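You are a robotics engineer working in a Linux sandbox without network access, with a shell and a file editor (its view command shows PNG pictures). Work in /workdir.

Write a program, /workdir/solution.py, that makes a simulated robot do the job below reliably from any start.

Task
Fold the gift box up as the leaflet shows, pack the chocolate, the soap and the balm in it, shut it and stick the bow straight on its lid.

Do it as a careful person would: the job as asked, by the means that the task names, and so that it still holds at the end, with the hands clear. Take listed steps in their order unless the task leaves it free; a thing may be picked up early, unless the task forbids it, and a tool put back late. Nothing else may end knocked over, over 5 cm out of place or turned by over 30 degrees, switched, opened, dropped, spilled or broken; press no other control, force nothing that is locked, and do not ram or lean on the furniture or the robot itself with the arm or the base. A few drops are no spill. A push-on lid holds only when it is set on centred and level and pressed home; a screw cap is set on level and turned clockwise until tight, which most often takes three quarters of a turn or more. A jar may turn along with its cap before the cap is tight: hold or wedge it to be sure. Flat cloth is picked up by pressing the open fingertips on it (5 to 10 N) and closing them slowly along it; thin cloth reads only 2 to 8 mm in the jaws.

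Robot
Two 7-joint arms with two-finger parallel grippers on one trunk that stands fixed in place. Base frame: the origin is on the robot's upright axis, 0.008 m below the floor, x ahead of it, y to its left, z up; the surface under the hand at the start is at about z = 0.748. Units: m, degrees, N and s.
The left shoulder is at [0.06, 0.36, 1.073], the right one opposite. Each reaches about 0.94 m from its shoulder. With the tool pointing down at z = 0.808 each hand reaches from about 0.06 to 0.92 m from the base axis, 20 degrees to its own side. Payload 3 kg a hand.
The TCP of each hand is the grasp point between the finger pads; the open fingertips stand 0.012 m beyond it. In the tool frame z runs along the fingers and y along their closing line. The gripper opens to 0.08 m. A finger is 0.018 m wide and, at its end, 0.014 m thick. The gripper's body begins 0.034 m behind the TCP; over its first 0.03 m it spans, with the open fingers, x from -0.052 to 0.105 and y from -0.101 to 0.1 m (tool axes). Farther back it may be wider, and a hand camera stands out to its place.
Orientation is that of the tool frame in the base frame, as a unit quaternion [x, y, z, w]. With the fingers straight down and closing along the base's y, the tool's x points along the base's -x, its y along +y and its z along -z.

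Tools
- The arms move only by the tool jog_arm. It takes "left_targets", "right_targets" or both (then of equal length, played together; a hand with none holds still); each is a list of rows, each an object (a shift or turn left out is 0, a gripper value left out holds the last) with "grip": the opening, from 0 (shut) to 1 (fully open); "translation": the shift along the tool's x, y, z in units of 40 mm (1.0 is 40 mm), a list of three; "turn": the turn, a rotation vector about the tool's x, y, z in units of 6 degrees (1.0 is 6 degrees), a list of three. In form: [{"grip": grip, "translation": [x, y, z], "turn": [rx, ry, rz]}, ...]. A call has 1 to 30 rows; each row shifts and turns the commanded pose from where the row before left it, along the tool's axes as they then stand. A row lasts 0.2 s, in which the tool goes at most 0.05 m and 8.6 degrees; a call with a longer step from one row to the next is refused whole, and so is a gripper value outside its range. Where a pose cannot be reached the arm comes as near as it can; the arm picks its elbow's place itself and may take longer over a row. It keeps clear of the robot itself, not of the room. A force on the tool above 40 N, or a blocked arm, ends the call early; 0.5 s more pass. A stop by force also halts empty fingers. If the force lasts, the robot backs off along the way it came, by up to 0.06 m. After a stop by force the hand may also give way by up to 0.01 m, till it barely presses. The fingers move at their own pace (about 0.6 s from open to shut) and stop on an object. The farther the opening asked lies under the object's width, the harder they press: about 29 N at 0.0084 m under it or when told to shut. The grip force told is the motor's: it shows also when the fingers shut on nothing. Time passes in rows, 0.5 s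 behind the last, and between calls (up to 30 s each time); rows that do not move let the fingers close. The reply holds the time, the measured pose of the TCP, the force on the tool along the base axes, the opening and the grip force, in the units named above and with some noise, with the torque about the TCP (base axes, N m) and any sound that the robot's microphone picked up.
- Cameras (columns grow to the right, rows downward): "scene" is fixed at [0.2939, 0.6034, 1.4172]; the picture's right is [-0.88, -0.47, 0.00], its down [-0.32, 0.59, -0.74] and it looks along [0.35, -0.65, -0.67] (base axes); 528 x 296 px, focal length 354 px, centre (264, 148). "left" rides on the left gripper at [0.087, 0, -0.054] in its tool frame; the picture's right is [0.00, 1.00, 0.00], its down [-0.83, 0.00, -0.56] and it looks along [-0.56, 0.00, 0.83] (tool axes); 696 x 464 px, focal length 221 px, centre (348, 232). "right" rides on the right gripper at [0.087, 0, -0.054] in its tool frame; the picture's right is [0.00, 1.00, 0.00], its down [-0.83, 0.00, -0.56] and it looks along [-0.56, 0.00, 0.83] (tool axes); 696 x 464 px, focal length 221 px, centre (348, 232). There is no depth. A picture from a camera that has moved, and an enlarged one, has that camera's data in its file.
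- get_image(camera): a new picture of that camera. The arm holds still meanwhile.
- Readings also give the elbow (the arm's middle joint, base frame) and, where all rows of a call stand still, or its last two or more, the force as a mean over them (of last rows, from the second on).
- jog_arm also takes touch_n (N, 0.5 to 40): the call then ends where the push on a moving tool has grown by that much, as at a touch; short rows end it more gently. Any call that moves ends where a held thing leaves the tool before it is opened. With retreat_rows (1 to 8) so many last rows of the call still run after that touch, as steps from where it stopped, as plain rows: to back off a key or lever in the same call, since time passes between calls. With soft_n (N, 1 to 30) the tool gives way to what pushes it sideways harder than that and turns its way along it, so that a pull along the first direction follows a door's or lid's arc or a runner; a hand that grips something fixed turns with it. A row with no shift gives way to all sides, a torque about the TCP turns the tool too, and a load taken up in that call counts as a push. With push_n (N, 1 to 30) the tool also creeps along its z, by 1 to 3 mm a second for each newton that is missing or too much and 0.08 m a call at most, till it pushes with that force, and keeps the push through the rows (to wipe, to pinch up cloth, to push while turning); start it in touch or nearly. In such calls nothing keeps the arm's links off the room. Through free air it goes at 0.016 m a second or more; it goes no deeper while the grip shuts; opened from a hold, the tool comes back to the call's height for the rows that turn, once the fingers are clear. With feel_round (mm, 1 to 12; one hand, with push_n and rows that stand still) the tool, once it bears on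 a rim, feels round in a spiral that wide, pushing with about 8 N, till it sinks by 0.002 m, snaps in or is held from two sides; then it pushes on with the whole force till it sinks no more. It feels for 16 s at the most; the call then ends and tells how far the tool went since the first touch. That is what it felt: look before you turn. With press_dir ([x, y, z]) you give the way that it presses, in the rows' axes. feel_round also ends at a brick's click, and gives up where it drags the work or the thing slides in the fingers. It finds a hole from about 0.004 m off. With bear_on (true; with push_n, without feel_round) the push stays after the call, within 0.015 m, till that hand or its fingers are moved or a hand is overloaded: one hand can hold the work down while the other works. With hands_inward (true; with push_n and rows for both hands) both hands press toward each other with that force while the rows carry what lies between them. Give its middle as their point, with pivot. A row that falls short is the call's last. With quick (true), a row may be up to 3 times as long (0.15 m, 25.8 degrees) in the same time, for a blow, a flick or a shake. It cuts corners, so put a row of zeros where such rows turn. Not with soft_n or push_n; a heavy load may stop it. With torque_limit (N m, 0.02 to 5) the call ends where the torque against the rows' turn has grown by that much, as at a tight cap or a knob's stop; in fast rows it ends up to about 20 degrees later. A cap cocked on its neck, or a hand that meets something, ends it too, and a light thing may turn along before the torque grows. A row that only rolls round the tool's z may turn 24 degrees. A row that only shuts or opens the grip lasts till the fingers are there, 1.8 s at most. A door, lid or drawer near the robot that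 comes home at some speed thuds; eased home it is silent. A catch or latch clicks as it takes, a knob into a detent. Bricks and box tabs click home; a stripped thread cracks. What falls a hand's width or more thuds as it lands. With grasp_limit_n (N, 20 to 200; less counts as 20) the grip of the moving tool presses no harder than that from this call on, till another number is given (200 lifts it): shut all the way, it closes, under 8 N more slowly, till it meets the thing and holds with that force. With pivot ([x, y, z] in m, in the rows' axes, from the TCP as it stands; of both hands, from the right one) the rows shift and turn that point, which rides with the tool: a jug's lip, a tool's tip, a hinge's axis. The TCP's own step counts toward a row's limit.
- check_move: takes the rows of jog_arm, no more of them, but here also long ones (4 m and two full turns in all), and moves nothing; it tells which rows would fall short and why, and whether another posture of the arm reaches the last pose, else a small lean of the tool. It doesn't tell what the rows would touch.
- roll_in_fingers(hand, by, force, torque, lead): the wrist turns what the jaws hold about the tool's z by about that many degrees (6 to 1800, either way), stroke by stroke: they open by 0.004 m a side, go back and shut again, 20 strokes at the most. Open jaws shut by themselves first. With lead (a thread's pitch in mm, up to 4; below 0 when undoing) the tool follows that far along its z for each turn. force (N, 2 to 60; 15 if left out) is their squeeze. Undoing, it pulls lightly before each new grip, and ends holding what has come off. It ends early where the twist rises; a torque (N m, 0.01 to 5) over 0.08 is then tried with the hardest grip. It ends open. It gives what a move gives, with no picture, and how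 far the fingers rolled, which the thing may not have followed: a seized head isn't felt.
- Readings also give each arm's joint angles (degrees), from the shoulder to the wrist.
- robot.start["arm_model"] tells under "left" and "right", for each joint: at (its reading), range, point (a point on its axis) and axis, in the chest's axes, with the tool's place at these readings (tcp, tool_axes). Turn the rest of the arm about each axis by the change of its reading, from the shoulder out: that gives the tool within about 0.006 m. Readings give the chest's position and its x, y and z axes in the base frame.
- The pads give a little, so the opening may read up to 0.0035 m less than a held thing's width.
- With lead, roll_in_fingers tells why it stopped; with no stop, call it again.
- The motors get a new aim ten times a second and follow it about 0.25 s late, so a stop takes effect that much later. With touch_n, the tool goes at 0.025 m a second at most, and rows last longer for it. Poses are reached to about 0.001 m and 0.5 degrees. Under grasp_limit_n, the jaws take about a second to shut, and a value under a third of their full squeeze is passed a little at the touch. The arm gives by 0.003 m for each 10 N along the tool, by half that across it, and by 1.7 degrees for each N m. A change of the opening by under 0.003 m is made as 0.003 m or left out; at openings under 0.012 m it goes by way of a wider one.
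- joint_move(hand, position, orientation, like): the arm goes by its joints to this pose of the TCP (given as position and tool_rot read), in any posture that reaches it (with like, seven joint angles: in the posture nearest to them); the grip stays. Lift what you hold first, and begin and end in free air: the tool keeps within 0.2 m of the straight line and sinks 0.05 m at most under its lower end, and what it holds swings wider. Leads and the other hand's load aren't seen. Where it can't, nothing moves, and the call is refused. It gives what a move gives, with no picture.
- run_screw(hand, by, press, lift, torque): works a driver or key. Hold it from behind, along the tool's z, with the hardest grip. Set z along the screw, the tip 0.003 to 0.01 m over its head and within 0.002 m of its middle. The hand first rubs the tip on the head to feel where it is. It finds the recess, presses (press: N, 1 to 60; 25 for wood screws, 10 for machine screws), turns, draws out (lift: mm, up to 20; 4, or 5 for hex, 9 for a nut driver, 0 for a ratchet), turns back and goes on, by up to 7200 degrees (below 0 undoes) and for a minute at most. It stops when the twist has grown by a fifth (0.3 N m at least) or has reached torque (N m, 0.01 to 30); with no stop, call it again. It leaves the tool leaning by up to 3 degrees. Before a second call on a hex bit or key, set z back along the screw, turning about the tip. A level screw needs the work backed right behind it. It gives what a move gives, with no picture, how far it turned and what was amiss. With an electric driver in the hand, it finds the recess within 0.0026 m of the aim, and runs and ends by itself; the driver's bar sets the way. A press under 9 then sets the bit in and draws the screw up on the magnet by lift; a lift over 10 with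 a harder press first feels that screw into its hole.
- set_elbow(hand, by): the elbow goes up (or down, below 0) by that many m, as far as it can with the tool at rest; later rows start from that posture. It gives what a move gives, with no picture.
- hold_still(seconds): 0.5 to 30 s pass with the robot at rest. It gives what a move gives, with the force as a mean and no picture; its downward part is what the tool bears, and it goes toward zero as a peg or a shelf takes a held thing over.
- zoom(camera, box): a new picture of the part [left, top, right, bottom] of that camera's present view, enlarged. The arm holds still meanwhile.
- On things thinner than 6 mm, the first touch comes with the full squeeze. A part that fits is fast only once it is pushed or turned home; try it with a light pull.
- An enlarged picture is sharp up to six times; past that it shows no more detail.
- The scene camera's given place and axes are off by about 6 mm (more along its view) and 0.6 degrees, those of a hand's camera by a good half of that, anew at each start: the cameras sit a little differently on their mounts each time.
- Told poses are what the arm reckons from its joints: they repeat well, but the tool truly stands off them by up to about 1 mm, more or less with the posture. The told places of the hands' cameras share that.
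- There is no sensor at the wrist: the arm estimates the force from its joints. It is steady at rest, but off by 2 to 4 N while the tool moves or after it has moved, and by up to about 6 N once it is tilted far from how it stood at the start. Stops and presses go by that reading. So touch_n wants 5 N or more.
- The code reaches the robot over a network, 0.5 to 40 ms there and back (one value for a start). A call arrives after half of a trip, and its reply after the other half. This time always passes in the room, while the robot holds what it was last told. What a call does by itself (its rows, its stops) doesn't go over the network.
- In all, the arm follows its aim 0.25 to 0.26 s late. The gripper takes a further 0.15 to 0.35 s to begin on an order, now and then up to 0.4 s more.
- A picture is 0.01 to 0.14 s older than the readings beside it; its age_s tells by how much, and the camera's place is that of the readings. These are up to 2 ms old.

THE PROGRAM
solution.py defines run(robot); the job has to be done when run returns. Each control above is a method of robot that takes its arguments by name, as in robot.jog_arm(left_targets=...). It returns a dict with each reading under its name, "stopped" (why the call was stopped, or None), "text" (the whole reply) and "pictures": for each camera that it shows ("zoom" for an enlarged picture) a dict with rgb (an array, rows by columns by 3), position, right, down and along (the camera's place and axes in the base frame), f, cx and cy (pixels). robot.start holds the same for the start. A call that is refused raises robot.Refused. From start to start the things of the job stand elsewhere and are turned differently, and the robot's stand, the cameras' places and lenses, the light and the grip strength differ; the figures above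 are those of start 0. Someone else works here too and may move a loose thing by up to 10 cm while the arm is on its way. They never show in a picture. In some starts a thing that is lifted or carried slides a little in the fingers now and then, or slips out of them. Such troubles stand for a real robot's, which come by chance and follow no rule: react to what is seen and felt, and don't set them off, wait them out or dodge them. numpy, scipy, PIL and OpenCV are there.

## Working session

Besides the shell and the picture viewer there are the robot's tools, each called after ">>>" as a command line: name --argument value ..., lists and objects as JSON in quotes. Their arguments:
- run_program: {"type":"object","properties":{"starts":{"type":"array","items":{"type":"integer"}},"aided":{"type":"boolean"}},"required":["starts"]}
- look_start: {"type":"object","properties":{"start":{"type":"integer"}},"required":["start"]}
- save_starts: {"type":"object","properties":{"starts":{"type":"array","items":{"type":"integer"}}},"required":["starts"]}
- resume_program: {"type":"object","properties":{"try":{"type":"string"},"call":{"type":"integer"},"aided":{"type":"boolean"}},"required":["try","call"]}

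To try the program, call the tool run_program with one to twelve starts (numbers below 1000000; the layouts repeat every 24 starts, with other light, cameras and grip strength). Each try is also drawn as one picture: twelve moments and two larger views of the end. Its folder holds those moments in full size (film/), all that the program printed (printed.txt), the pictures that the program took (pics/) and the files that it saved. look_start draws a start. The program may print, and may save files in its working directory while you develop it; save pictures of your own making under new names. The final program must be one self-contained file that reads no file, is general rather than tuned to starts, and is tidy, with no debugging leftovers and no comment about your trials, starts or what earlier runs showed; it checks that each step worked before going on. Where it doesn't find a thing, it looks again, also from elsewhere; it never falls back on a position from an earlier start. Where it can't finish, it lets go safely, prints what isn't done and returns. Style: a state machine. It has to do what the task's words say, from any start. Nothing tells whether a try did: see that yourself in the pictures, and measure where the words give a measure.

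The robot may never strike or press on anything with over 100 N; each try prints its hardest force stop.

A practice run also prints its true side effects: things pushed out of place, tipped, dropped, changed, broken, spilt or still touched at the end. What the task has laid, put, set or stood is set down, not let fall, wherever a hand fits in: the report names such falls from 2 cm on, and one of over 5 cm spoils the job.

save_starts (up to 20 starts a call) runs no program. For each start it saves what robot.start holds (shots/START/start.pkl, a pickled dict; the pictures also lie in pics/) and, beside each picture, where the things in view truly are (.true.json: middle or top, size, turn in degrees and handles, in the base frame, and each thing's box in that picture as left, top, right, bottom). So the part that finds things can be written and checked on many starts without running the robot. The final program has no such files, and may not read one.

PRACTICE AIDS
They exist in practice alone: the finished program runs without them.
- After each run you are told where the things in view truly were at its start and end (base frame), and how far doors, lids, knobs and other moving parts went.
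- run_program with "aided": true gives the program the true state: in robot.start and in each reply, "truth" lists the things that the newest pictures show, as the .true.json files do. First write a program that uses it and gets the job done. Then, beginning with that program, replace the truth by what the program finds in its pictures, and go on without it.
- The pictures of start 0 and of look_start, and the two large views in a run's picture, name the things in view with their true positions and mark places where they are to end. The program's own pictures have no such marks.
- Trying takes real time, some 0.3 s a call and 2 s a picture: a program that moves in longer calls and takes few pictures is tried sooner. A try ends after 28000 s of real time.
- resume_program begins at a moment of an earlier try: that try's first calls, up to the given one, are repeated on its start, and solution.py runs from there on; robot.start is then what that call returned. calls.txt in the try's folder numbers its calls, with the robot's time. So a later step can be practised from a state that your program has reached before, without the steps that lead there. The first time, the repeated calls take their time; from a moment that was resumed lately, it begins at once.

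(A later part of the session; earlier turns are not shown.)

```bash
cd /workdir && cat src/d_job.py
```

```text
# --------------------------------------------------------------------------------------- job

# period: the turn after which the jaws fit it again; grip: where they take it, along its v;
# place: its middle in the box's frame; lean: of the hand that takes it
Gift = namedtuple("Gift", "width length height period grip place lean")
GIFTS = {
    "chocolate": Gift(42, 85, 16, 180, 0, (-30.5, 4), 0),
    "soap": Gift(54, 49, 18, 180, 10, (23, -22), 0),
    "balm": Gift(46, 46, 17, 10, 0, (27, 27), 8),
    "bow": Gift(47, 47, 22, 180, 0, (20, 0), 0),
}
# How far the upright right hand can turn either way.
TWIST = (-40, 140)


class Job:
    def __init__(self, robot):
        self.arms = Arms(robot)
        self.eyes = Eyes(robot, self.arms)
        self.side = RIGHT
        self.held = None
        self.todo = list(GIFTS)
        self.twist = 0

    @property
    def box(self):
        return self.eyes.box

    def go(self, side, *poses, **options):
        return self.arms.move(self.box.of(side).path(*poses), **options)

    def both(self, *poses, **options):
        paths = self.box.of(LEFT).path(*poses) | self.box.of(RIGHT).path(*poses)
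        return self.arms.move(paths, **options)

    def prepare(self, side, posture, R, where=CLEAR):
        """Takes a hand well away from the box and there into another posture."""
        clear = self.box.of(side).pose(Pose(where, R))
        self.arms.move({side: [self.arms.aim[side]._replace(p=clear.p)]})
        self.arms.swing(side, clear, POSTURES[posture, side])

    def check_pinch(self, *sides):
        for side in sides:
            if not 0.8 < self.arms.width(side) < 3.5:
                raise Setback(f"the {HAND[side]} hand does not hold the card")

    def beside_board(self, depth, room, x0):
        """A place for the box: depth behind the table's edge, room to the left of the board."""
        y = max(self.eyes.board[:, 1].max() + room, 40)
        edge = self.eyes.edge
        x = edge.origin[0] + (y - edge.origin[1]) / np.tan(np.radians(edge.yaw))
        return Frame(vec(max(x + depth, x0), y, self.box.origin[2]), min(y / 30, 6) - 90)

    def survey(self):
        self.eyes.look(LEFT, RIGHT)
        around = Frame(self.box.origin * (0, 1, 1) + (540, -40, 0), -90)
        for R in (rot(Z, 50) @ UPRIGHT, rot(Z, -25) @ rot(X, 20) @ UPRIGHT):
            view = Pose(vec(170, 0, 240), R, 80)
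            self.arms.move(around.of(LEFT).path(view) | around.path(view))
            self.eyes.look(LEFT, RIGHT)
        return self.slide

    def turn_blank(self):
        dev_shape(self, off=1)  #DEV
        self.arms.move({RIGHT: [self.arms.aim[RIGHT].shifted(v=-200)]})
        way = [self.box.moved(-110, 60, yaw=-angle).moved(110, -60) for angle in range(0, 25, 4)]
        self.arms.move({LEFT: [self.box.pose(rake(height)) for height in (90, 8)]})
        self.arms.move({LEFT: [self.box.pose(rake(-4))]}, step=4)
        self.arms.move({LEFT: [at.pose(rake(-3)) for at in way]}, step=10)
        self.eyes.box = way[-1]
        self.arms.move({LEFT: [self.box.pose(rake(60).shifted(v=10))]})
        dev_state(self, "turned")  #DEV
        self.go(LEFT, Pose(vec(150, 0, 220), UPRIGHT))
        self.eyes.look(LEFT)
        return self.slide

    def slide(self):
        dev_shape(self, touch="rbe lbe ro lo rt lt ri li")  #DEV
        start, edge = self.box, self.eyes.edge
        if np.linalg.norm(start.point(rake(0).p) - self.arms.shoulder(RIGHT)) > 870:
            return self.turn_blank
        goal = edge.moved(edge.local(start.origin)[0], 69)
        goal = goal.moved(min(0, goal.local(self.eyes.board)[:, 0].min() - 235))
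        self.both(rake(90), rake(8))
        self.both(rake(-4), step=4)
        dev_state(self, "down")  #DEV
        dev_shape(self, off=1)  #DEV
        way = [start.toward(goal, share) for share in np.linspace(0, 1, 11)]
        self.arms.move({side: [at.of(side).pose(rake(-3)) for at in way] for side in HAND})
        self.eyes.box = goal
        dev_state(self, "slid")  #DEV
        self.both(rake(60).shifted(v=10), Pose(vec(150, 0, 220), UPRIGHT))
        self.eyes.look(LEFT, RIGHT)
        return self.fold_walls

    def fold_walls(self):
        def raised(frame, back, lid, lift, tilt):
            poses = {LEFT: front_pinch(15), RIGHT: lid_pinch(back, lid)}
            return {side: frame.of(side).pose(pose.tipped(tilt, -56).shifted(z=lift))
                    for side, pose in poses.items()}

        def carry(*stages, **options):
            self.arms.move({side: [stage[side] for stage in stages] for side in HAND}, **options)

        dev_shape(self, off=0, touch="f")  #DEV
        low, wing = front_pinch(15), lid_pinch(0, 0).tipped(-19.5, -56).shifted(z=210)
        self.prepare(RIGHT, "lid", wing.R)
        self.prepare(LEFT, "front", front_pinch(70).R, vec(-50, -40, 180))
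        self.go(LEFT, front_pinch(40).backed(52).opened(50), low.backed(45).opened(50))
        self.go(LEFT, low.opened(50), step=20)
        self.go(LEFT, low)
        dev_state(self, "low", "l")  #DEV
        self.check_pinch(LEFT)
        dev_shape(self, off=1)  #DEV
        self.go(LEFT, low.shifted(z=40), low.shifted(-20, 15, 100), step=30)
        goal = self.box
        self.eyes.box = Frame(vec(560, 130, goal.origin[2]), -90)
        self.arms.move(self.box.of(LEFT).path(low.shifted(z=210))
                       | self.box.path(wing.backed(70).opened(60)), step=30)
        self.go(RIGHT, wing.opened(60), step=25)
        self.go(RIGHT, wing)
        dev_state(self, "wing", "r")  #DEV
        self.check_pinch(LEFT, RIGHT)
        halfway, self.eyes.box = self.box.toward(goal, 0.5), goal
        carry(raised(halfway, 15, 24, 130, -3), raised(goal, 50, 28, 60, 0), turn=6)
        self.arms.wait(4)
        dev_state(self, "lid", "")  #DEV
        carry(*[raised(goal, *stage) for stage in (
            (70, 20, 50, 0), (90, 12, 45, 0), (105, 8, 45, -2), (120, 6, 48, -6),
            (132, 4, 55, -10), (143, 3, 62, -14))], turn=6)
        self.arms.wait(12)
        dev_state(self, "b141")  #DEV
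        self.check_pinch(LEFT, RIGHT)
        carry(*[raised(goal, *stage) for stage in (
            (125, 5, 52, -8), (110, 8, 45, -3), (95, 9, 40, 0), (84, 9, 35, 0))])
        wing = lid_pinch(84, 9).shifted(z=35).opened(70)
        self.go(RIGHT, wing)
        place = self.beside_board(72, 250, 575)
        self.arms.move({RIGHT: [goal.pose(wing.backed(70).shifted(z=20)),
                                place.pose(Pose(CLEAR + X * 50, lid_pinch(60, 0).R, 70))]})
        dev_state(self, "b", "")  #DEV
        self.go(LEFT, low, step=10)
        dev_shape(self, off=0, b=84, lid=9, f=90, touch="f rw")  #DEV
        self.go(LEFT, *[front_pinch(angle).shifted(z=-1) for angle in range(30, 91, 15)])
        self.eyes.box = place
        dev_shape(self)  #DEV
        self.go(LEFT, front_pinch(90), step=15)
        self.arms.wait(2)
        dev_state(self, "f90", "l")  #DEV
        self.check_pinch(LEFT)
        dev_shape(self, f=52)  #DEV
        self.go(LEFT, *[front_pinch(angle) for angle in (75, 62, 51)])
        self.go(LEFT, front_pinch(51).opened(30))
        self.go(LEFT, front_pinch(51).backed(40).opened(30))
        dev_state(self, "f", "")  #DEV
        return self.hold_front

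    def hold_front(self):
        holder = -self.side
        self.prepare(self.side, "ears", ear_push(-1, 0).R)
        self.prepare(holder, "hold", front_hold(70).R, vec(40, -80, 190))
        self.eyes.look(LEFT, RIGHT)
        angle = self.eyes.folds["front"]
        hold = front_hold(angle)
        self.go(holder, hold.backed(90).opened(50))
        self.go(holder, hold.opened(50), step=30)
        self.go(holder, hold)
        dev_state(self, "pinch", HAND[holder][0])  #DEV
        self.check_pinch(holder)
        dev_shape(self, f=90)  #DEV
        self.go(holder, *[front_hold(angle + (90 - angle) * share).shifted(z=-3 * share)
                          for share in (1 / 3, 2 / 3, 1)])
        self.held = self.box.of(holder)
        return self.fold_ears

    def fold_ears(self):
        side = self.side
        self.eyes.look(side)
        dev_side(self, "fe")  #DEV
        self.go(side, ear_push(-1, 0, 50, 12).shifted(z=50), ear_push(-1, 0, 36, 10))
        dev_side(self, "fe", fe=138)  #DEV
        self.go(side, *[ear_push(-1, *stage) for stage in (
            (20, 31), (40, 27), (60, 25), (80, 28), (100, 36), (115, 38), (128, 30), (139, 30))])
        self.arms.wait(5)
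        dev_state(self, "fe", HAND[side][0])  #DEV
        dev_side(self, "fe", fe=80)  #DEV
        self.go(side, *[ear_push(-1, angle, 30) for angle in (120, 100, 85, 75)],
                ear_push(-1, 90, 36, 60).shifted(z=15), ear_push(1, 30, 78, 0).shifted(z=20),
                ear_push(1, 0, 70, 20).shifted(z=20), ear_push(1, 0, 45, 16).shifted(z=12))
        dev_side(self, "be", be=138, b=87)  #DEV
        self.go(side, *[ear_push(1, *stage) for stage in (
            (0, 42), (20, 40), (40, 36), (60, 34), (80, 32), (100, 32))])
        self.go(side, ear_nip(100, 34, 0), ear_nip(102, 34, 36))
        dev_state(self, "open", HAND[side][0])  #DEV
        for stage in ((88, 35, 34), (76, 38, 26), (66, 39, 22), (66, 42, 19)):
            self.go(side, ear_nip(*stage))
            dev_state(self, "nip", HAND[side][0])  #DEV
        self.arms.wait(7)
        dev_state(self, "be", HAND[side][0])  #DEV
        dev_side(self, "be", be=80)  #DEV
        self.go(side, *[ear_nip(u, 36, 24) for u in (68, 74, 80, 86, 92, 98, 125)])
        dev_state(self, "ears", "")  #DEV
        return self.raise_side

    def raise_side(self):
        side = self.side
        view = Pose(vec(240, -20, 130), rot(Y, 45) @ INWARD)
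        self.go(side, view)
        self.eyes.look(side)
        dev_shape(self, off=1)  #DEV
        tipped, under = front_hold().tipped(-21, 56), flap_lift(0, 118).shifted(z=24)
        self.arms.move(self.held.path(front_hold(), tipped, tipped)
                       | self.box.of(side).path(under.shifted(u=21, z=42), under.shifted(u=18),
                                                under))
        self.arms.move(self.held.path(front_hold().shifted(z=-3))
                       | self.box.of(side).path(flap_lift(20)), turn=4)
        dev_state(self, "scoop", "")  #DEV
        dev_side(self, "i t o", o=45, off=0)  #DEV
        self.go(side, *[flap_lift(angle) for angle in range(30, 91, 10)])
        self.arms.wait(2)
        self.go(side, flap_lift(65), flap_lift(40), flap_lift(30, 150), view)
        dev_state(self, "raised", "")  #DEV
        self.eyes.look(side)
        dev_side(self, "w i t o")  #DEV
        if side == RIGHT:
            behind = Pose(vec(120, 125, 130), rot(Y, 75) @ INWARD)
            self.go(side, behind.shifted(95, -85), behind.shifted(u=45), behind)
            self.go(side, behind.shifted(v=-65), step=20)
            self.go(side, behind.shifted(v=-25), step=10)
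            self.go(side, behind.shifted(45, -25, 5))
            dev_state(self, "back", "")  #DEV
        return self.lock_side

    def lock_side(self):
        side = self.side
        self.go(side, Pose(vec(230, 0, 130), leaning(25), 56))
        dev_side(self, "fe be i t o", o=90, t=45, i=45)  #DEV
        self.go(side, *[flap_push(*stage) for stage in (
            (205, 60), (170, 60), (145, 82), (115, 96), (85, 98), (60, 92), (45, 80))])
        self.go(side, flap_roll(90, 32, 25, 56), flap_roll(90, 32, 25, 48),
                flap_roll(90, 32, 25), flap_roll(105, 32, 20))
        dev_state(self, "105", HAND[side][0])  #DEV
        clicks = self.arms.clicks
        for stage in ((120, 33, 15), (135, 35, 11), (150, 39, 6), (160, 43, 2)):
            self.go(side, flap_roll(*stage))
        for depth in (20, 17, 14, 14):
            self.go(side, astride(30, 21))
            self.go(side, astride(30, 0))
            for _ in range(3):
                if self.arms.width(side) > 7.5:
                    self.arms.wait(1.5)
            dev_state(self, "shut", HAND[side][0])  #DEV
            if self.arms.width(side) > 7.5:
                continue
            for pose in (astride(25, 0), astride(25, 9), astride(24, 0), astride(depth, 0),
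                         astride(depth, 20)):
                self.go(side, pose, step=2.5)
                dev_state(self, "seat", HAND[side][0])  #DEV
                if self.arms.clicks >= clicks + 2:
                    break
            if self.arms.clicks >= clicks + 2:
                break
        self.go(side, astride(26, 20))
        self.go(side, astride(32, 40), astride(100, 40),
                Pose(vec(200, -30, 170), leaning(15), 40))
        dev_state(self, "done", "")  #DEV
        self.eyes.look(side)
        dev_side(self, "", o=90, t=90, i=90, fe=90, be=90)  #DEV
        if self.arms.clicks < clicks + 2:
            raise Setback("the side wall's tabs did not click home")
        if side == LEFT:
            return self.fold_tuck
        self.go(RIGHT, Pose(CLEAR + X * 60, leaning(15)))
        self.put_down(self.beside_board(80, 115, 570))
        self.side = LEFT
        return self.hold_front

    def put_down(self, goal):
        """The hand on the front wall takes the box to a new place and lets go."""
        dev_shape(self, off=1)  #DEV
        lifted = front_hold().shifted(z=3)
        self.arms.move(self.held.path(lifted))
        held = self.held._replace(origin=self.held.origin + goal.origin - self.box.origin,
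                                  yaw=self.held.yaw + goal.yaw - self.box.yaw)
        self.arms.move(held.path(lifted, front_hold()), step=25)
        self.eyes.box, self.held = goal, None
        dev_shape(self, off=0)  #DEV
        self.arms.move(held.path(front_hold().opened(40)))
        self.arms.move(held.path(front_hold().backed(90).opened(40)))

    def fold_tuck(self):
        dev_shape(self, touch="f tuck")  #DEV
        self.prepare(LEFT, "tuck", tuck_pinch(87, 0).R)
        self.eyes.look(LEFT)
        lid, tuck = self.eyes.folds["lid"], self.eyes.folds["tuck"]
        pinch = tuck_pinch(lid, tuck)
        above = pinch.backed(55).opened(70)
        self.go(LEFT, above.shifted(u=150), above)
        self.go(LEFT, pinch.opened(70), step=30)
        self.go(LEFT, pinch)
        dev_state(self, "pinch", "l")  #DEV
        self.check_pinch(LEFT)
        dev_shape(self, lid=-50, tuck=108)  #DEV
        way = [tuck_pinch(lid + (35 - lid) * share, tuck + (108 - tuck) * share)
               for share in np.linspace(0, 1, 9)]
        self.go(LEFT, *way)
        self.arms.wait(4)
        dev_state(self, "fold", "l")  #DEV
        dev_shape(self, lid=-30, tuck=61)  #DEV
        rest = tuck_pinch(58, 60)
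        self.go(LEFT, tuck_pinch(43, 92), tuck_pinch(51, 76), rest)
        self.go(LEFT, rest.opened(60))
        away = rest.backed(54).opened(60)
        self.go(LEFT, away, away.shifted(u=260))
        dev_state(self, "off", "")  #DEV
        self.put_down(self.beside_board(80, 160, 570))
        self.prepare(RIGHT, "upright", UPRIGHT)
        return self.pick_gift

    def grasp(self, name):
        """The frame in which to take a gift, and how far the box is in the hand's way there."""
        gift, at = GIFTS[name], self.eyes.gifts[name]
        palm = vec(*[(u, v, 0) for u in np.linspace(-104, 104, 9) for v in (-32, 32)],
                   (0, -110, 0), (0, 54, 0))
        fingers = vec(*[(u * (gift.width / 2 + 18), 0, 0) for u in (-1, 1)])
        others = [other.point((0, v, 0)) for key, other in self.eyes.gifts.items()
                  if key != name and key in self.todo
                  for v in np.linspace(-1, 1, 3) * (GIFTS[key].length - GIFTS[key].width) / 2]
        options = []
        for turn in range(0, 360, gift.period):
            frame = at.moved(v=gift.grip, yaw=turn)
            twist = wrap(frame.yaw + 90)
            if not TWIST[0] <= twist <= TWIST[1]:
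                continue
            u, v, _ = self.box.local(frame.point(palm)).T
            overlap = np.max((np.where(v < 55, 92, 138) - u) * (v > -62) * (v < 170))
            gap = min([99] + [np.linalg.norm(frame.point(fingers) - other, axis=1).min()
                              for other in others])
            cost = max(overlap, 0) + 5 * max(38 - gap, 0) + 0.05 * abs(twist)
            options.append((cost, frame._replace(yaw=twist - 90), overlap))
        return min(options, key=lambda option: option[0])[1:]

    def make_room(self):
        distance = self.grasp(self.todo[0])[1] + 8
        push = Pose(vec(105, 0, 45), UPRIGHT)
        self.go(RIGHT, push.shifted(u=50, z=80), push.shifted(u=12, z=40), push.shifted(u=10))
        self.eyes.box = self.box.moved(-distance)
        dev_shape(self)  #DEV
        self.go(RIGHT, push, step=8)
        self.go(RIGHT, push.shifted(u=12), push.shifted(u=12, z=80))
        return self.pick_gift

    def pick_gift(self):
        name = self.todo[0]
        gift = GIFTS[name]
        R, wide = rot(X, gift.lean) @ UPRIGHT, gift.width + 20
        self.go(RIGHT, Pose(vec(60, -40, 200), UPRIGHT, 80))
        self.eyes.look(LEFT, RIGHT)
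        self.arms.move(self.box._replace(origin=self.eyes.board.mean(0)).path(
            Pose(vec(0, -20, 200), UPRIGHT, 80)))
        for height in (110, 45):
            self.eyes.find_gift(name)
            frame, overlap = self.grasp(name)
            if overlap > 0:
                return self.make_room
            self.arms.move(frame.path(Pose(Z * height, R, wide)))
        self.eyes.find_gift(name)
        if np.linalg.norm(self.grasp(name)[0].origin - frame.origin) > 8:
            raise Setback(f"the {name} has moved")
        frame = self.grasp(name)[0]
        if self.arms.move(frame.path(Pose(Z * 17, R, wide)), touch_n=8):
            raise Setback(f"the fingers met something beside the {name}")
        self.arms.move(frame.path(Pose(Z * 17, R)), grasp_limit_n=20)
        dev_state(self, name, "r")  #DEV
        self.check_held(name)
        self.arms.move(frame.path(Pose(Z * 100, R)))
        self.check_held(name)
        self.twist = wrap(frame.yaw - self.eyes.gifts[name].yaw)
        return self.stick_bow if name == "bow" else self.pack_gift

    def check_held(self, name):
        if DRY: return  #DEV
        if abs(self.arms.width(RIGHT) - GIFTS[name].width + 1) > 4:
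            raise Setback(f"the {name} is not in the hand")

    def pack_gift(self):
        name = self.todo[0]
        gift = GIFTS[name]
        u, v = gift.place[0], gift.place[1] + gift.grip * np.cos(np.radians(self.twist))
        low = Pose(vec(u, v, 29 + gift.lean / 4), rot(X, gift.lean) @ UPRIGHT)
        above = low._replace(p=vec(u, min(v, -10), 105))
        self.go(RIGHT, above._replace(p=vec(200, -10, 105)), above, step=30)
        self.check_held(name)
        self.go(RIGHT, low.shifted(z=26), low.shifted(z=8), step=30)
        self.go(RIGHT, low, step=3)
        dev_state(self, "down", "r")  #DEV
        width = self.arms.width(RIGHT) + 5
        self.go(RIGHT, low.opened(width))
        self.go(RIGHT, low.shifted(z=21).opened(width), above.opened(width), grasp_limit_n=200)
        dev_thing(self, name)  #DEV
        self.todo.pop(0)
        if self.todo[0] != "bow":
            return self.pick_gift
        self.go(RIGHT, Pose(vec(60, -40, 200), UPRIGHT, 80))
        self.eyes.look(LEFT, RIGHT)
        return self.fold_wings

    def fold_wings(self):
        dev_shape(self, touch="lw rw lid")  #DEV
        for side in HAND:
            self.prepare(side, "wing", wing_pinch(60, 0).R)
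        self.eyes.look(LEFT, RIGHT)
        pinch = wing_pinch(self.eyes.folds["lid"], 0)
        self.both(pinch.backed(60).opened(60))
        self.both(pinch.opened(60), step=30)
        self.both(pinch)
        dev_state(self, "pinch")  #DEV
        self.check_pinch(LEFT, RIGHT)
        dev_shape(self, lid=-37)  #DEV
        self.both(wing_pinch(50, 10))
        for side, rest in ((RIGHT, 35), (LEFT, 52)):
            dev_shape(self, **{HAND[side][0] + "w": 100})  #DEV
            self.go(side, *[wing_pinch(50, angle) for angle in np.linspace(25, 100, 6)])
            self.arms.wait(4)
            dev_state(self, "fold", HAND[side][0])  #DEV
            dev_shape(self, **{HAND[side][0] + "w": 50})  #DEV
            self.go(side, *[wing_pinch(50, angle) for angle in np.linspace(85, rest, 4)])
        dev_shape(self, lid=-19)  #DEV
        rest = wing_pinch(68, 52)
        self.both(rest)
        self.both(rest.opened(30))
        self.both(rest.backed(50).opened(30), Pose(vec(240, 20, 200), leaning(45), 30))
        dev_state(self, "off", "")  #DEV
        return self.insert_wings

    def insert_wings(self):
        dev_shape(self, touch="lw rw lid tuck", lw=52, rw=52)  #DEV
        for side in HAND:
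            self.prepare(side, "nip", wing_nip(66, 0).R)
        self.eyes.look(LEFT, RIGHT)
        lid = self.eyes.folds["lid"]
        self.both(wing_nip(lid, 180, 0), wing_nip(lid, 128, 20))
        dev_state(self, "pre", "")  #DEV
        dev_shape(self, lw=104, rw=104)  #DEV
        self.both(wing_nip(lid, 100), wing_nip(lid, 69), step=8)
        dev_state(self, "in")  #DEV
        dev_shape(self, off=1)  #DEV
        for shares in np.linspace(1 / 9, 1, 9).reshape(3, 3):
            self.both(*[wing_nip(lid + (140 - lid) * share, 69) for share in shares], step=10)
        dev_state(self, "roll")  #DEV
        dev_shape(self, off=0, lid=53, lw=88, rw=88)  #DEV
        self.both(wing_nip(140, 97), step=6)
        dev_shape(self, lid=75)  #DEV
        self.both(wing_nip(150, 97), wing_nip(162, 97), step=10)
        self.arms.wait(6)
        dev_state(self, "down")  #DEV
        dev_shape(self, off=1)  #DEV
        self.both(*[wing_nip(angle, 97) for angle in (150, 138, 122)], step=10)
        self.both(wing_nip(118, 170))
        dev_state(self, "off", "")  #DEV
        dev_shape(self, off=0, lid=50)  #DEV
        return self.shut

    def shut(self):
        dev_shape(self, touch="b tuck lid")  #DEV
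        self.prepare(LEFT, "prop", back_prop().R)
        self.prepare(RIGHT, "cup", lid_press(180).R)
        self.eyes.look(LEFT, RIGHT)
        lid = self.eyes.folds["lid"]
        if lid < 122:
            raise Setback("the lid sprang open")
        self.go(LEFT, back_prop().shifted(150, 30, 110), back_prop().shifted(40, 30, 10),
                back_prop(70))
        self.go(LEFT, back_prop(), step=10)
        cup = tuck_cup(lid, 57, 36, 76)
        self.go(RIGHT, cup.shifted(150, -60, 60), cup.shifted(z=40))
        for stage in ((lid, 57, 36, 76), (lid + 1, 75, 36, 76), (lid + 2, 95, 36, 76),
                      (lid + 3, 113, 36, 60), (max(lid + 4, 144), 113, 35), (151, 113, 32),
                      (158, 110, 28)):
            dev_shape(self, lid=stage[0] - 87, tuck=stage[1])  #DEV
            self.go(RIGHT, tuck_cup(*stage), step=12)
        dev_state(self, "cup", "r")  #DEV
        self.go(RIGHT, lid_press(158), step=10)
        for angle in (168, 176, 180, 182):
            dev_shape(self, lid=angle - 87, tuck=90)  #DEV
            touched = self.go(RIGHT, lid_press(angle), touch_n=12)
            dev_state(self, f"p{angle}", "r")  #DEV
            if touched:
                break
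        self.arms.wait(6)
        self.go(RIGHT, lid_press(172), step=4)
        self.go(RIGHT, lid_press(172).shifted(z=100))
        self.go(LEFT, back_prop(90), back_prop(90).shifted(150, 0, 110))
        dev_state(self, "off", "")  #DEV
        self.go(LEFT, Pose(CLEAR, back_prop().R))
        self.prepare(RIGHT, "upright", UPRIGHT)
        return self.pick_gift

    def stick_bow(self):
        place = Pose(vec(*GIFTS["bow"].place, 0), UPRIGHT)
        self.go(RIGHT, place.shifted(z=110), place.shifted(z=90), step=30)
        self.check_held("bow")
        self.go(RIGHT, place.shifted(z=70), touch_n=6)
        dev_state(self, "touch", "r")  #DEV
        self.arms.move({RIGHT: [self.arms.aim[RIGHT].opened(65)]})
        self.go(RIGHT, place.shifted(z=110).opened(65), place.shifted(z=130).opened(80),
                grasp_limit_n=200)
        dev_thing(self, "bow")  #DEV
        return self.press_bow

    def press_bow(self):
        self.eyes.look(LEFT, RIGHT)
        place = Pose(vec(*GIFTS["bow"].place, 0), UPRIGHT)
        self.go(RIGHT, place.shifted(z=105))
        self.go(RIGHT, place.shifted(z=83), step=2.5)
        self.arms.wait(3)
        dev_state(self, "press", "r")  #DEV
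        self.go(RIGHT, place.shifted(z=110).opened(70), step=10)
        self.go(RIGHT, place.shifted(z=78).opened(70), step=15)
        self.go(RIGHT, place.shifted(u=-17, z=78).opened(70), step=2.5)
        self.go(RIGHT, place.shifted(u=-8, z=80).opened(70), place.shifted(z=130).opened(80))
        dev_thing(self, "bow")  #DEV
        self.eyes.look(LEFT, RIGHT)
        dev_thing(self, "bow")  #DEV
        return None


def run(robot):
    job = Job(robot)
    state = job.survey
    state = dev_begin(job, state)  #DEV
    while state:
        dev_enter(job, state)  #DEV
        try:
            state = state()
        except (Setback, robot.Refused) as setback:
            log("SETBACK", setback)  #DEV
            job.eyes.look(LEFT, RIGHT)  #DEV
            dev_state(job, "last")  #DEV
            print(state.__name__, str(setback)[:150])
            if state == job.pick_gift and job.arms.reading["t"] < 520:  #DEV
                here = job.arms.pose(RIGHT).opened(75)  #DEV
                job.arms.move({RIGHT: [here, here, here, here.shifted(z=100)]})  #DEV
                continue  #DEV
            return
```

```bash
cd /workdir && cat src/b_eyes.py
```

```text
# ------------------------------------------------------------------------------------ shapes

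CARD = 1.5
BOARD = vec(170, 280, 8)


def outline(*corners, mirrored=False):
    """Points along a polygon, counterclockwise and at most 5 mm apart."""
    if mirrored:
        corners += tuple((-x, y) for x, y in corners[::-1] if x)
    corners = vec(*corners)
    return np.vstack([np.linspace(a, b, int(np.linalg.norm(b - a) / 5) + 1, endpoint=False)
                      for a, b in zip(corners, np.roll(corners, -1, 0))])


# The panels of the blank: along their crease, and away from it.
FLOOR = outline((85.7, 0), (85.7, 112), mirrored=True)
FRONT = outline((83.5, 0), (83.5, 60), (10, 60), (7, 53), (0, 50), mirrored=True)
BACK = outline((83.5, 0), (83.5, 60), mirrored=True)
LID = outline((77.5, 0), (77.5, 110), mirrored=True)
TUCK = outline((74, 0), (74, 35), (68, 49), (54, 55), mirrored=True)
EAR = outline((2.3, 0), (58.5, 0), (56.5, 27), (42.5, 52.5), (6, 52.5), (2.3, 48.5))
WING = outline((3, 0), (106, 0), (87, 52.5), (50, 52.5), (27, 37), (12, 22))
SIDE = {"outer": outline((56, 0), (56, 60), mirrored=True),
        "top": outline((55, 0), (55, 4.7), mirrored=True),
        "inner": outline((54, 0), (51, 59.5), mirrored=True)}


def panels(folds):
    """The rim and the normal of each panel in the box's frame, for these angles of the folds."""
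    def add(rim, origin, along, away):
        found.append((origin + rim @ (along, away), np.cross(along, away)))
        return origin + away * rim[:, 1].max()

    def add_flaps(rim, name, origin, up, u):
        for side in HAND:
            away = rot(up, -side * folds[name, side] * (-1 if name == "front ear" else 1)) @ X
            add(rim, origin + X * side * u, up, away * side)

    found = []
    add(FLOOR, Y * -56, X, Y)
    add(FRONT, Y * -56, X, slope(180 - folds["front"]))
    add_flaps(EAR, "front ear", Y * -56, slope(180 - folds["front"]), 83.5)
    hinge = add(BACK, Y * 56, X, slope(folds["back"]))
    add_flaps(EAR, "back ear", Y * 56, slope(folds["back"]), 83.5)
    ridge = add(LID, hinge, X, slope(folds["lid"]))
    add_flaps(WING, "wing", hinge, slope(folds["lid"]), 77.5)
    add(TUCK, ridge, X, slope(folds["lid"] + folds["tuck"]))
    for side in HAND:
        crease, angle = X * side * 85.7, 0
        for name, rim in SIDE.items():
            angle += folds[name, side]
            crease = add(rim, crease, Y, rot(Y, -side * angle) @ X * side)
    return found


def oblong(width, length):
    return outline((width / 2, -length / 2), (width / 2, length / 2), mirrored=True)


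ROUND = np.linspace(0, 2 * np.pi, 32, endpoint=False) + 0.1
DISC = np.column_stack([np.cos(ROUND), np.sin(ROUND)]) / 2
HEART = np.column_stack([-27 * np.sin(ROUND) ** 3, sum(
    size * np.cos(k * ROUND) for k, size in enumerate((4.3, 21.9, -8.4, -3.4, -1.7)))])

# What a thing looks like from above: its rim, the colour in which it stands out and by how
# much, the heights of its contour toward the camera and away from it, and its rim's period.
Look = namedtuple("Look", "rim colour contrast near far period")
LOOKS = {
    "chocolate": Look(oblong(42, 85), "red", 0.8, 0, 16, 180),
    "soap": Look(HEART, "lilac", 0.2, 0, 18, 360),
    "balm": Look(DISC * 44, "white", 0.3, 17, 17, 1),
    "bow": Look(DISC * 44, "red", 0.6, 5, 13, 1),
    "board": Look(oblong(*BOARD[:2])[2::5], "brown", 0.4, 0, 8, 180),
    "edge": Look(oblong(700, 0)[5:140:3], "grey", 0.25, 0, 0, 360),
}


# -------------------------------------------------------------------------------------- eyes

def block(*layers):
    """The corners of a solid, from layers of (z, least x, most x, least y, most y)."""
    return vec(*[(x, y, z) for z, *spans in layers for x in spans[:2] for y in spans[2:]])


def hand_solids(hand):
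    solids = [block((-33, -20, 20, -102, 102), (-125, -32, 32, -102, 102))]
    for sign in (-1, 1):
        for layers in (((13, -10, 10, -1, 15), (-8, -10, 10, -1, 18)),
                       ((-8, -10, 10, 0, 18), (-25, -12, 12, 0, 27), (-37, -12, 12, 0, 27))):
            solids.append((block(*layers) + Y * hand.width / 2) * (1, sign, 1))
    return [solid @ hand.R.T + hand.p for solid in solids]


def arm_solids(hand, elbow):
    camera = block((-45, -54, 110, -22, 22), (-88, -54, 110, -22, 22))
    wrist = block((-100, -50, 50, -50, 50), (-270, -75, 75, -75, 75))
    camera, wrist = (solid @ hand.R.T + hand.p for solid in (camera, wrist))
    return [camera, wrist, np.vstack([wrist[4:], elbow + 60 * np.eye(3), elbow - 60 * np.eye(3)])]


def climb(score, start, steps, rounds):
    """Pattern search for the best score, halving the steps from round to round."""
    best, top = vec(*start), score(vec(*start))
    for scale in 0.5 ** np.arange(rounds):
        for _ in range(6):
            before = top
            for step in np.vstack([np.diag(steps), -np.diag(steps)]) * scale:
                if (value := score(best + step)) > top:
                    best, top = best + step, value
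            if top == before:
                break
    return best


def grid(*ranges):
    return np.stack(np.meshgrid(*ranges), axis=-1).reshape(-1, len(ranges)).astype(float)


class Camera:
    """What is known of a hand's camera: its colour cast and how it is off on its mount."""

    def __init__(self):
        self.tint = np.ones(3, np.float32)
        self.mount = np.zeros(6)


class View:
    """A picture, with the parts marked that the robot does not hide."""

    def __init__(self, camera, picture, solids):
        self.camera = camera
        self.position = vec(*picture["position"]) * 1000
        self.axes = vec(picture["right"], picture["down"], picture["along"])
        self.focal, self.middle = picture["f"], vec(picture["cx"], picture["cy"]) - 0.5
        self.rgb = cv2.GaussianBlur(picture["rgb"].astype(np.float32), (0, 0), 0.8) + 4
        hulls = [cv2.convexHull(np.float32(self.project(solid))) for solid in solids
                 if np.any((solid - self.position) @ self.axes[2] > 10)]
        self.free = cv2.dilate(self.paint(hulls), np.ones((7, 7))) == 0

    def project(self, points):
        mount = self.camera.mount
        turn = cv2.Rodrigues(np.radians(mount[3:]))[0]
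        seen = (points - self.position) @ (turn @ self.axes).T - mount[:3]
        return seen[..., :2] / np.maximum(seen[..., 2:], 10) * self.focal + self.middle

    def paint(self, polygons, shrink=1):
        image = np.zeros(self.rgb[::shrink, ::shrink].shape[:2], np.uint8)
        for polygon in polygons:
            cv2.fillPoly(image, [np.int32(polygon * 8 / shrink)], 1, shift=3)
        return image

    def colour(self, name):
        """How much of a colour each pixel has; nan where the robot is in the way."""
        r, g, b = cv2.split(self.rgb / self.camera.tint)
        mean = (r + g + b) / 3
        image = {"card": lambda: r + b - 2 * g,
                 "pink": lambda: (r + b - 2 * g) / mean,
                 "red": lambda: (r - g) / mean,
                 "lilac": lambda: np.maximum(b - g, 0) / mean,
                 "white": lambda: np.log(np.minimum(g, b)),
                 "brown": lambda: np.maximum(g - b, 0) / mean,
                 "grey": lambda: 0.3 * np.log(mean) - abs(r - b) / mean}[name]()
        return np.where(self.free, image, np.nan)

    @staticmethod
    def sample(image, pixels):
        return ndimage.map_coordinates(image, (pixels[..., 1], pixels[..., 0]), order=1,
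                                       cval=np.nan)

    def balance(self):
        """Takes the table for grey."""
        pixels = self.project(grid(range(500, 850, 8), range(-450, 550, 8), [740]))
        rgb = np.column_stack([self.sample(np.where(self.free, channel, np.nan), pixels)
                               for channel in cv2.split(self.rgb)])
        rgb = rgb[rgb.min(axis=1) > 30]
        chroma, tint = rgb / rgb.mean(axis=1, keepdims=True), np.ones(3)
        for reach in (0.2, 0.1, 0.05, 0.05):
            tint = np.median(chroma[np.linalg.norm(chroma - tint, axis=1) < reach], axis=0)
        self.camera.tint = np.float32(tint)

    def rims(self, box, shape):
        """Where the rims of the panels' faces lie in the picture."""
        eye = box.local(self.position)
        faces = [rim + normal * np.sign(normal @ (eye - rim[0])) * CARD / 2
                 for rim, normal in shape]
        pixels = self.project(box.point(np.vstack(faces)))
        return np.split(pixels, np.cumsum([len(face) for face in faces[:-1]]))

    def contour(self, rims, reach):
        """For the rim points on the box's contour: index, normal, and distance to the card's end."""
        normals = []
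        for rim in rims:
            ahead = np.roll(rim, -1, 0) - np.roll(rim, 1, 0) + 1e-9
            normals.append(unit(ahead[:, ::-1] * (1, -1))
                           * np.sign(cv2.contourArea(np.float32(rim), True)))
        points, normals = np.vstack(rims), np.vstack(normals)
        cover = self.sample(np.float32(self.paint(rims)),
                            points + vec(-3, 2.5, 5)[:, None, None] * normals)
        index = np.flatnonzero((cover[0] > 0.9) & (cover[1] + cover[2] < 0.1))
        offsets = np.arange(-reach - 1, reach + 1.1, 0.25)
        rays = points[index, None] + offsets[:, None] * normals[index, None]
        card, pink = (self.sample(self.colour(name), rays) for name in ("card", "pink"))
        fall = np.nan_to_num(card[:, :-8] - card[:, 8:]) * (pink[:, :-8] - pink[:, 8:] > 0.07)
        fall *= (pink[:, :-8] > 0.15) & (pink[:, 8:] < 0.35)
        distance = np.where(fall.max(axis=1) > 4, offsets[4:-4][fall.argmax(axis=1)], 99)
        seen = np.isfinite(card).all(axis=1)
        return index[seen], normals[index[seen]], distance[seen]


class Eyes:
    """Keeps track of the box, its folds, the gifts, their board and the table's edge."""

    def __init__(self, robot, arms):
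        self.robot, self.arms = robot, arms
        self.cameras = {side: Camera() for side in HAND}
        self.box = Frame(vec(600, 190, 740), -90)
        self.folds = defaultdict(float)
        self.gifts = {}
        self.board = self.edge = None

    def view(self, side, reading=None):
        reading = reading or self.robot.get_image(camera=HAND[side])
        dev_picture(self, side, reading)  #DEV
        other, elbow = self.arms.pose(-side), self.arms.elbow(-side)
        solids = hand_solids(self.arms.pose(side)) + hand_solids(other) + arm_solids(other, elbow)
        return View(self.cameras[side], reading["pictures"][HAND[side]], solids)

    def look(self, *sides, folds=None):
        """Finds the box anew, and the angles of the folds for which an expected one is given."""
        self.fit([self.view(side) for side in sides], folds or {})

    def fit(self, views, folds):
        self.folds.update(folds)
        guess, names = self.box, list(folds)
        wide = grid(range(-120, 121, 40), range(-160, 161, 40), range(-30, 31, 15))
        for starts in (np.zeros((1, 3)), wide):
            self.overlay(views, names, starts)
            for reach in (6, 3, 3):
                share = self.align(views, names, reach)
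            dev_fit(self, guess, folds, share)  #DEV
            if share > 0.6:
                return
            self.box = guess
            self.folds.update(folds)
        raise Setback("the box is not seen as expected")

    def varied(self, change, names):
        """The box's frame and folds after a change of x, y, yaw and the named folds."""
        folds = self.folds.copy()
        for name, angle in zip(names, change[3:]):
            folds[name] += angle
        return Frame(self.box.origin + (*change[:2], 0), self.box.yaw + change[2]), folds

    def overlay(self, views, names, starts):
        """Lays the box roughly over the pink of the pictures."""
        def score(change):
            box, folds = self.varied(change, names)
            shape = panels(folds)
            return sum(np.sum(gain * view.paint(view.rims(box, shape), 3))
                       for view, gain in zip(views, gains)) - 0.3 * np.sum(abs(change))

        gains = [np.nan_to_num(np.clip(view.colour("pink")[::3, ::3] * 8 - 1.7, -1, 1))
                 for view in views]
        start = max(np.pad(starts, ((0, 0), (0, len(names)))), key=score)
        best = climb(score, start, [16, 16, 8] + [24] * len(names), 4)
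        self.box, self.folds = self.varied(best, names)

    def align(self, views, names, reach, height_doubt=0):
        """One least-squares step that draws the box's contour onto the card's.

        With a doubt of the table's height, that and the cameras' mounts are corrected too.
        Returns the share of the contour that was found.
        """
        def gaps(change):
            box, folds = self.varied(change, names)
            shape = panels(folds)
            if height_doubt:
                box = box.moved(z=change[-13])
                for camera, mount in zip(self.cameras.values(), mounts + change[-12:].reshape(2, 6)):
                    camera.mount = mount
            return np.hstack([np.sum(np.vstack(view.rims(box, shape))[index] * normals, axis=1)
                              for view, (index, normals, _) in zip(views, contours)])

        mounts = vec(*[camera.mount for camera in self.cameras.values()])
        doubts, strays = [10, 10, 5] + [10] * len(names), [0] * (3 + len(names))
        if height_doubt:
            doubts += [height_doubt] + [2, 2, 3, 0.25, 0.25, 0.25] * 2
            strays += [0, *mounts.flat]
        contours = [view.contour(view.rims(self.box, panels(self.folds)), reach) for view in views]
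        wanted = np.hstack([distance for *_, distance in contours])
        change, here = np.zeros(len(doubts)), gaps(np.zeros(len(doubts)))
        slopes = np.column_stack([gaps(step / 10) - here for step in np.eye(len(doubts))]) * 10
        stiffness = np.diag(1 / vec(*doubts) ** 2)
        for width in np.linspace(reach / 2, 0.7, 5):
            weights = (wanted < 99) / (1 + ((wanted - slopes @ change) / width) ** 2)
            change = np.linalg.solve(slopes.T * weights @ slopes + stiffness,
                                     slopes.T @ (weights * wanted) - stiffness @ strays)
        found = np.sum(abs(wanted - gaps(change) + here) < 2)
        self.last = contours, wanted - slopes @ change  #DEV
        self.box, self.folds = self.varied(change, names)
        if height_doubt:
            self.box = self.box.moved(z=change[-13])
        return found / max(len(wanted), 50)

    def level(self, places):
        """The height of what a gift would lie on at these places: table, board or box."""
        table = self.box.origin[2] - CARD / 2
        points = np.pad(places, ((0, 0), (0, 1)))
        in_box = np.all(abs(self.box.local(points)[:, :2]) < (80, 55), axis=1)
        level = table + in_box * (CARD + HINGE[2] * (self.folds["lid"] > 160))
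        if self.board:
            level += BOARD[2] * np.all(abs(self.board.local(points)[:, :2]) < BOARD[:2] / 2, axis=1)
        return level

    def locate(self, views, name, places, spacing):
        """The frame in which a thing stands out best, from rows of (x, y, yaw), and how well."""
        def scores(places, gap):
            turns = np.exp(1j * np.radians(places[:, 2:]))
            points = places[:, :2] @ (1, 1j)
            points, outward = points[:, None] + rim * turns, normals * turns
            level, total, count = self.level(places[:, :2])[:, None], 0, 0
            for view, image in zip(views, images):
                far = ((points - view.position[:2] @ (1, 1j)) * outward.conj()).real > 0
                z = level + np.where(far, look.far, look.near)
                inner, outer = (view.sample(image, view.project(np.dstack([at.real, at.imag, z])))
                                for at in (points - outward * gap, points + outward * gap))
                contrast = np.tanh((inner - outer) / look.contrast * 1.5)
                total, count = total + np.nansum(contrast, 1), count + np.isfinite(contrast).sum(1)
            return total / np.maximum(count, 0.8 * len(rim))

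        look = LOOKS[name]
        rim = look.rim @ (1, 1j)
        normals = np.exp(1j * np.angle(np.roll(rim, 1) - np.roll(rim, -1))) * 1j
        images = [view.colour(look.colour) for view in views]
        best = places[np.argmax(np.hstack([
            scores(part, spacing) for part in np.array_split(places, 1 + len(places) // 4000)]))]
        size = vec(1, 1, np.degrees(1 / abs(rim).max()) * (look.period > 1))
        for gap in (spacing * 0.7, 3, 2):
            near = best + grid(*[np.linspace(-gap, gap, 9)] * 3) * size
            best = near[np.argmax(scores(near, gap) + scores(near, gap / 2))]
        origin = vec(*best[:2], self.level(best[None, :2])[0])
        return Frame(origin, best[2]), scores(best[None], 4)[0]

    def find_furniture(self, views):
        """Finds the table's edge and the board with the gifts."""
        self.board = None
        places = grid(range(380, 561, 6), [100], np.arange(-102, -77.9, 1))
        self.edge, edge_score = self.locate(views, "edge", places, 6)
        places = grid(range(520, 821, 12), range(-420, 60, 12), range(-180, 0, 6))
        self.board, board_score = self.locate(views, "board", places, 12)
        dev_note("furniture", edge_score, board_score)  #DEV
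        if min(edge_score, board_score) < 0.4:
            raise Setback("the table's edge or the board is not seen")

    def find_gift(self, views, name, around, reach):
        """Looks for a gift within reach of a point. True if it is seen."""
        steps = np.arange(-reach, reach + 1, 5)
        places = grid(steps + around[0], steps + around[1], range(0, LOOKS[name].period, 12))
        frame, score = self.locate(views, name, places[places[:, 0] < 890], 5)
        dev_gift(self, name, frame, score)  #DEV
        if score > 0.45:
            self.gifts[name] = frame
        return score > 0.45
```

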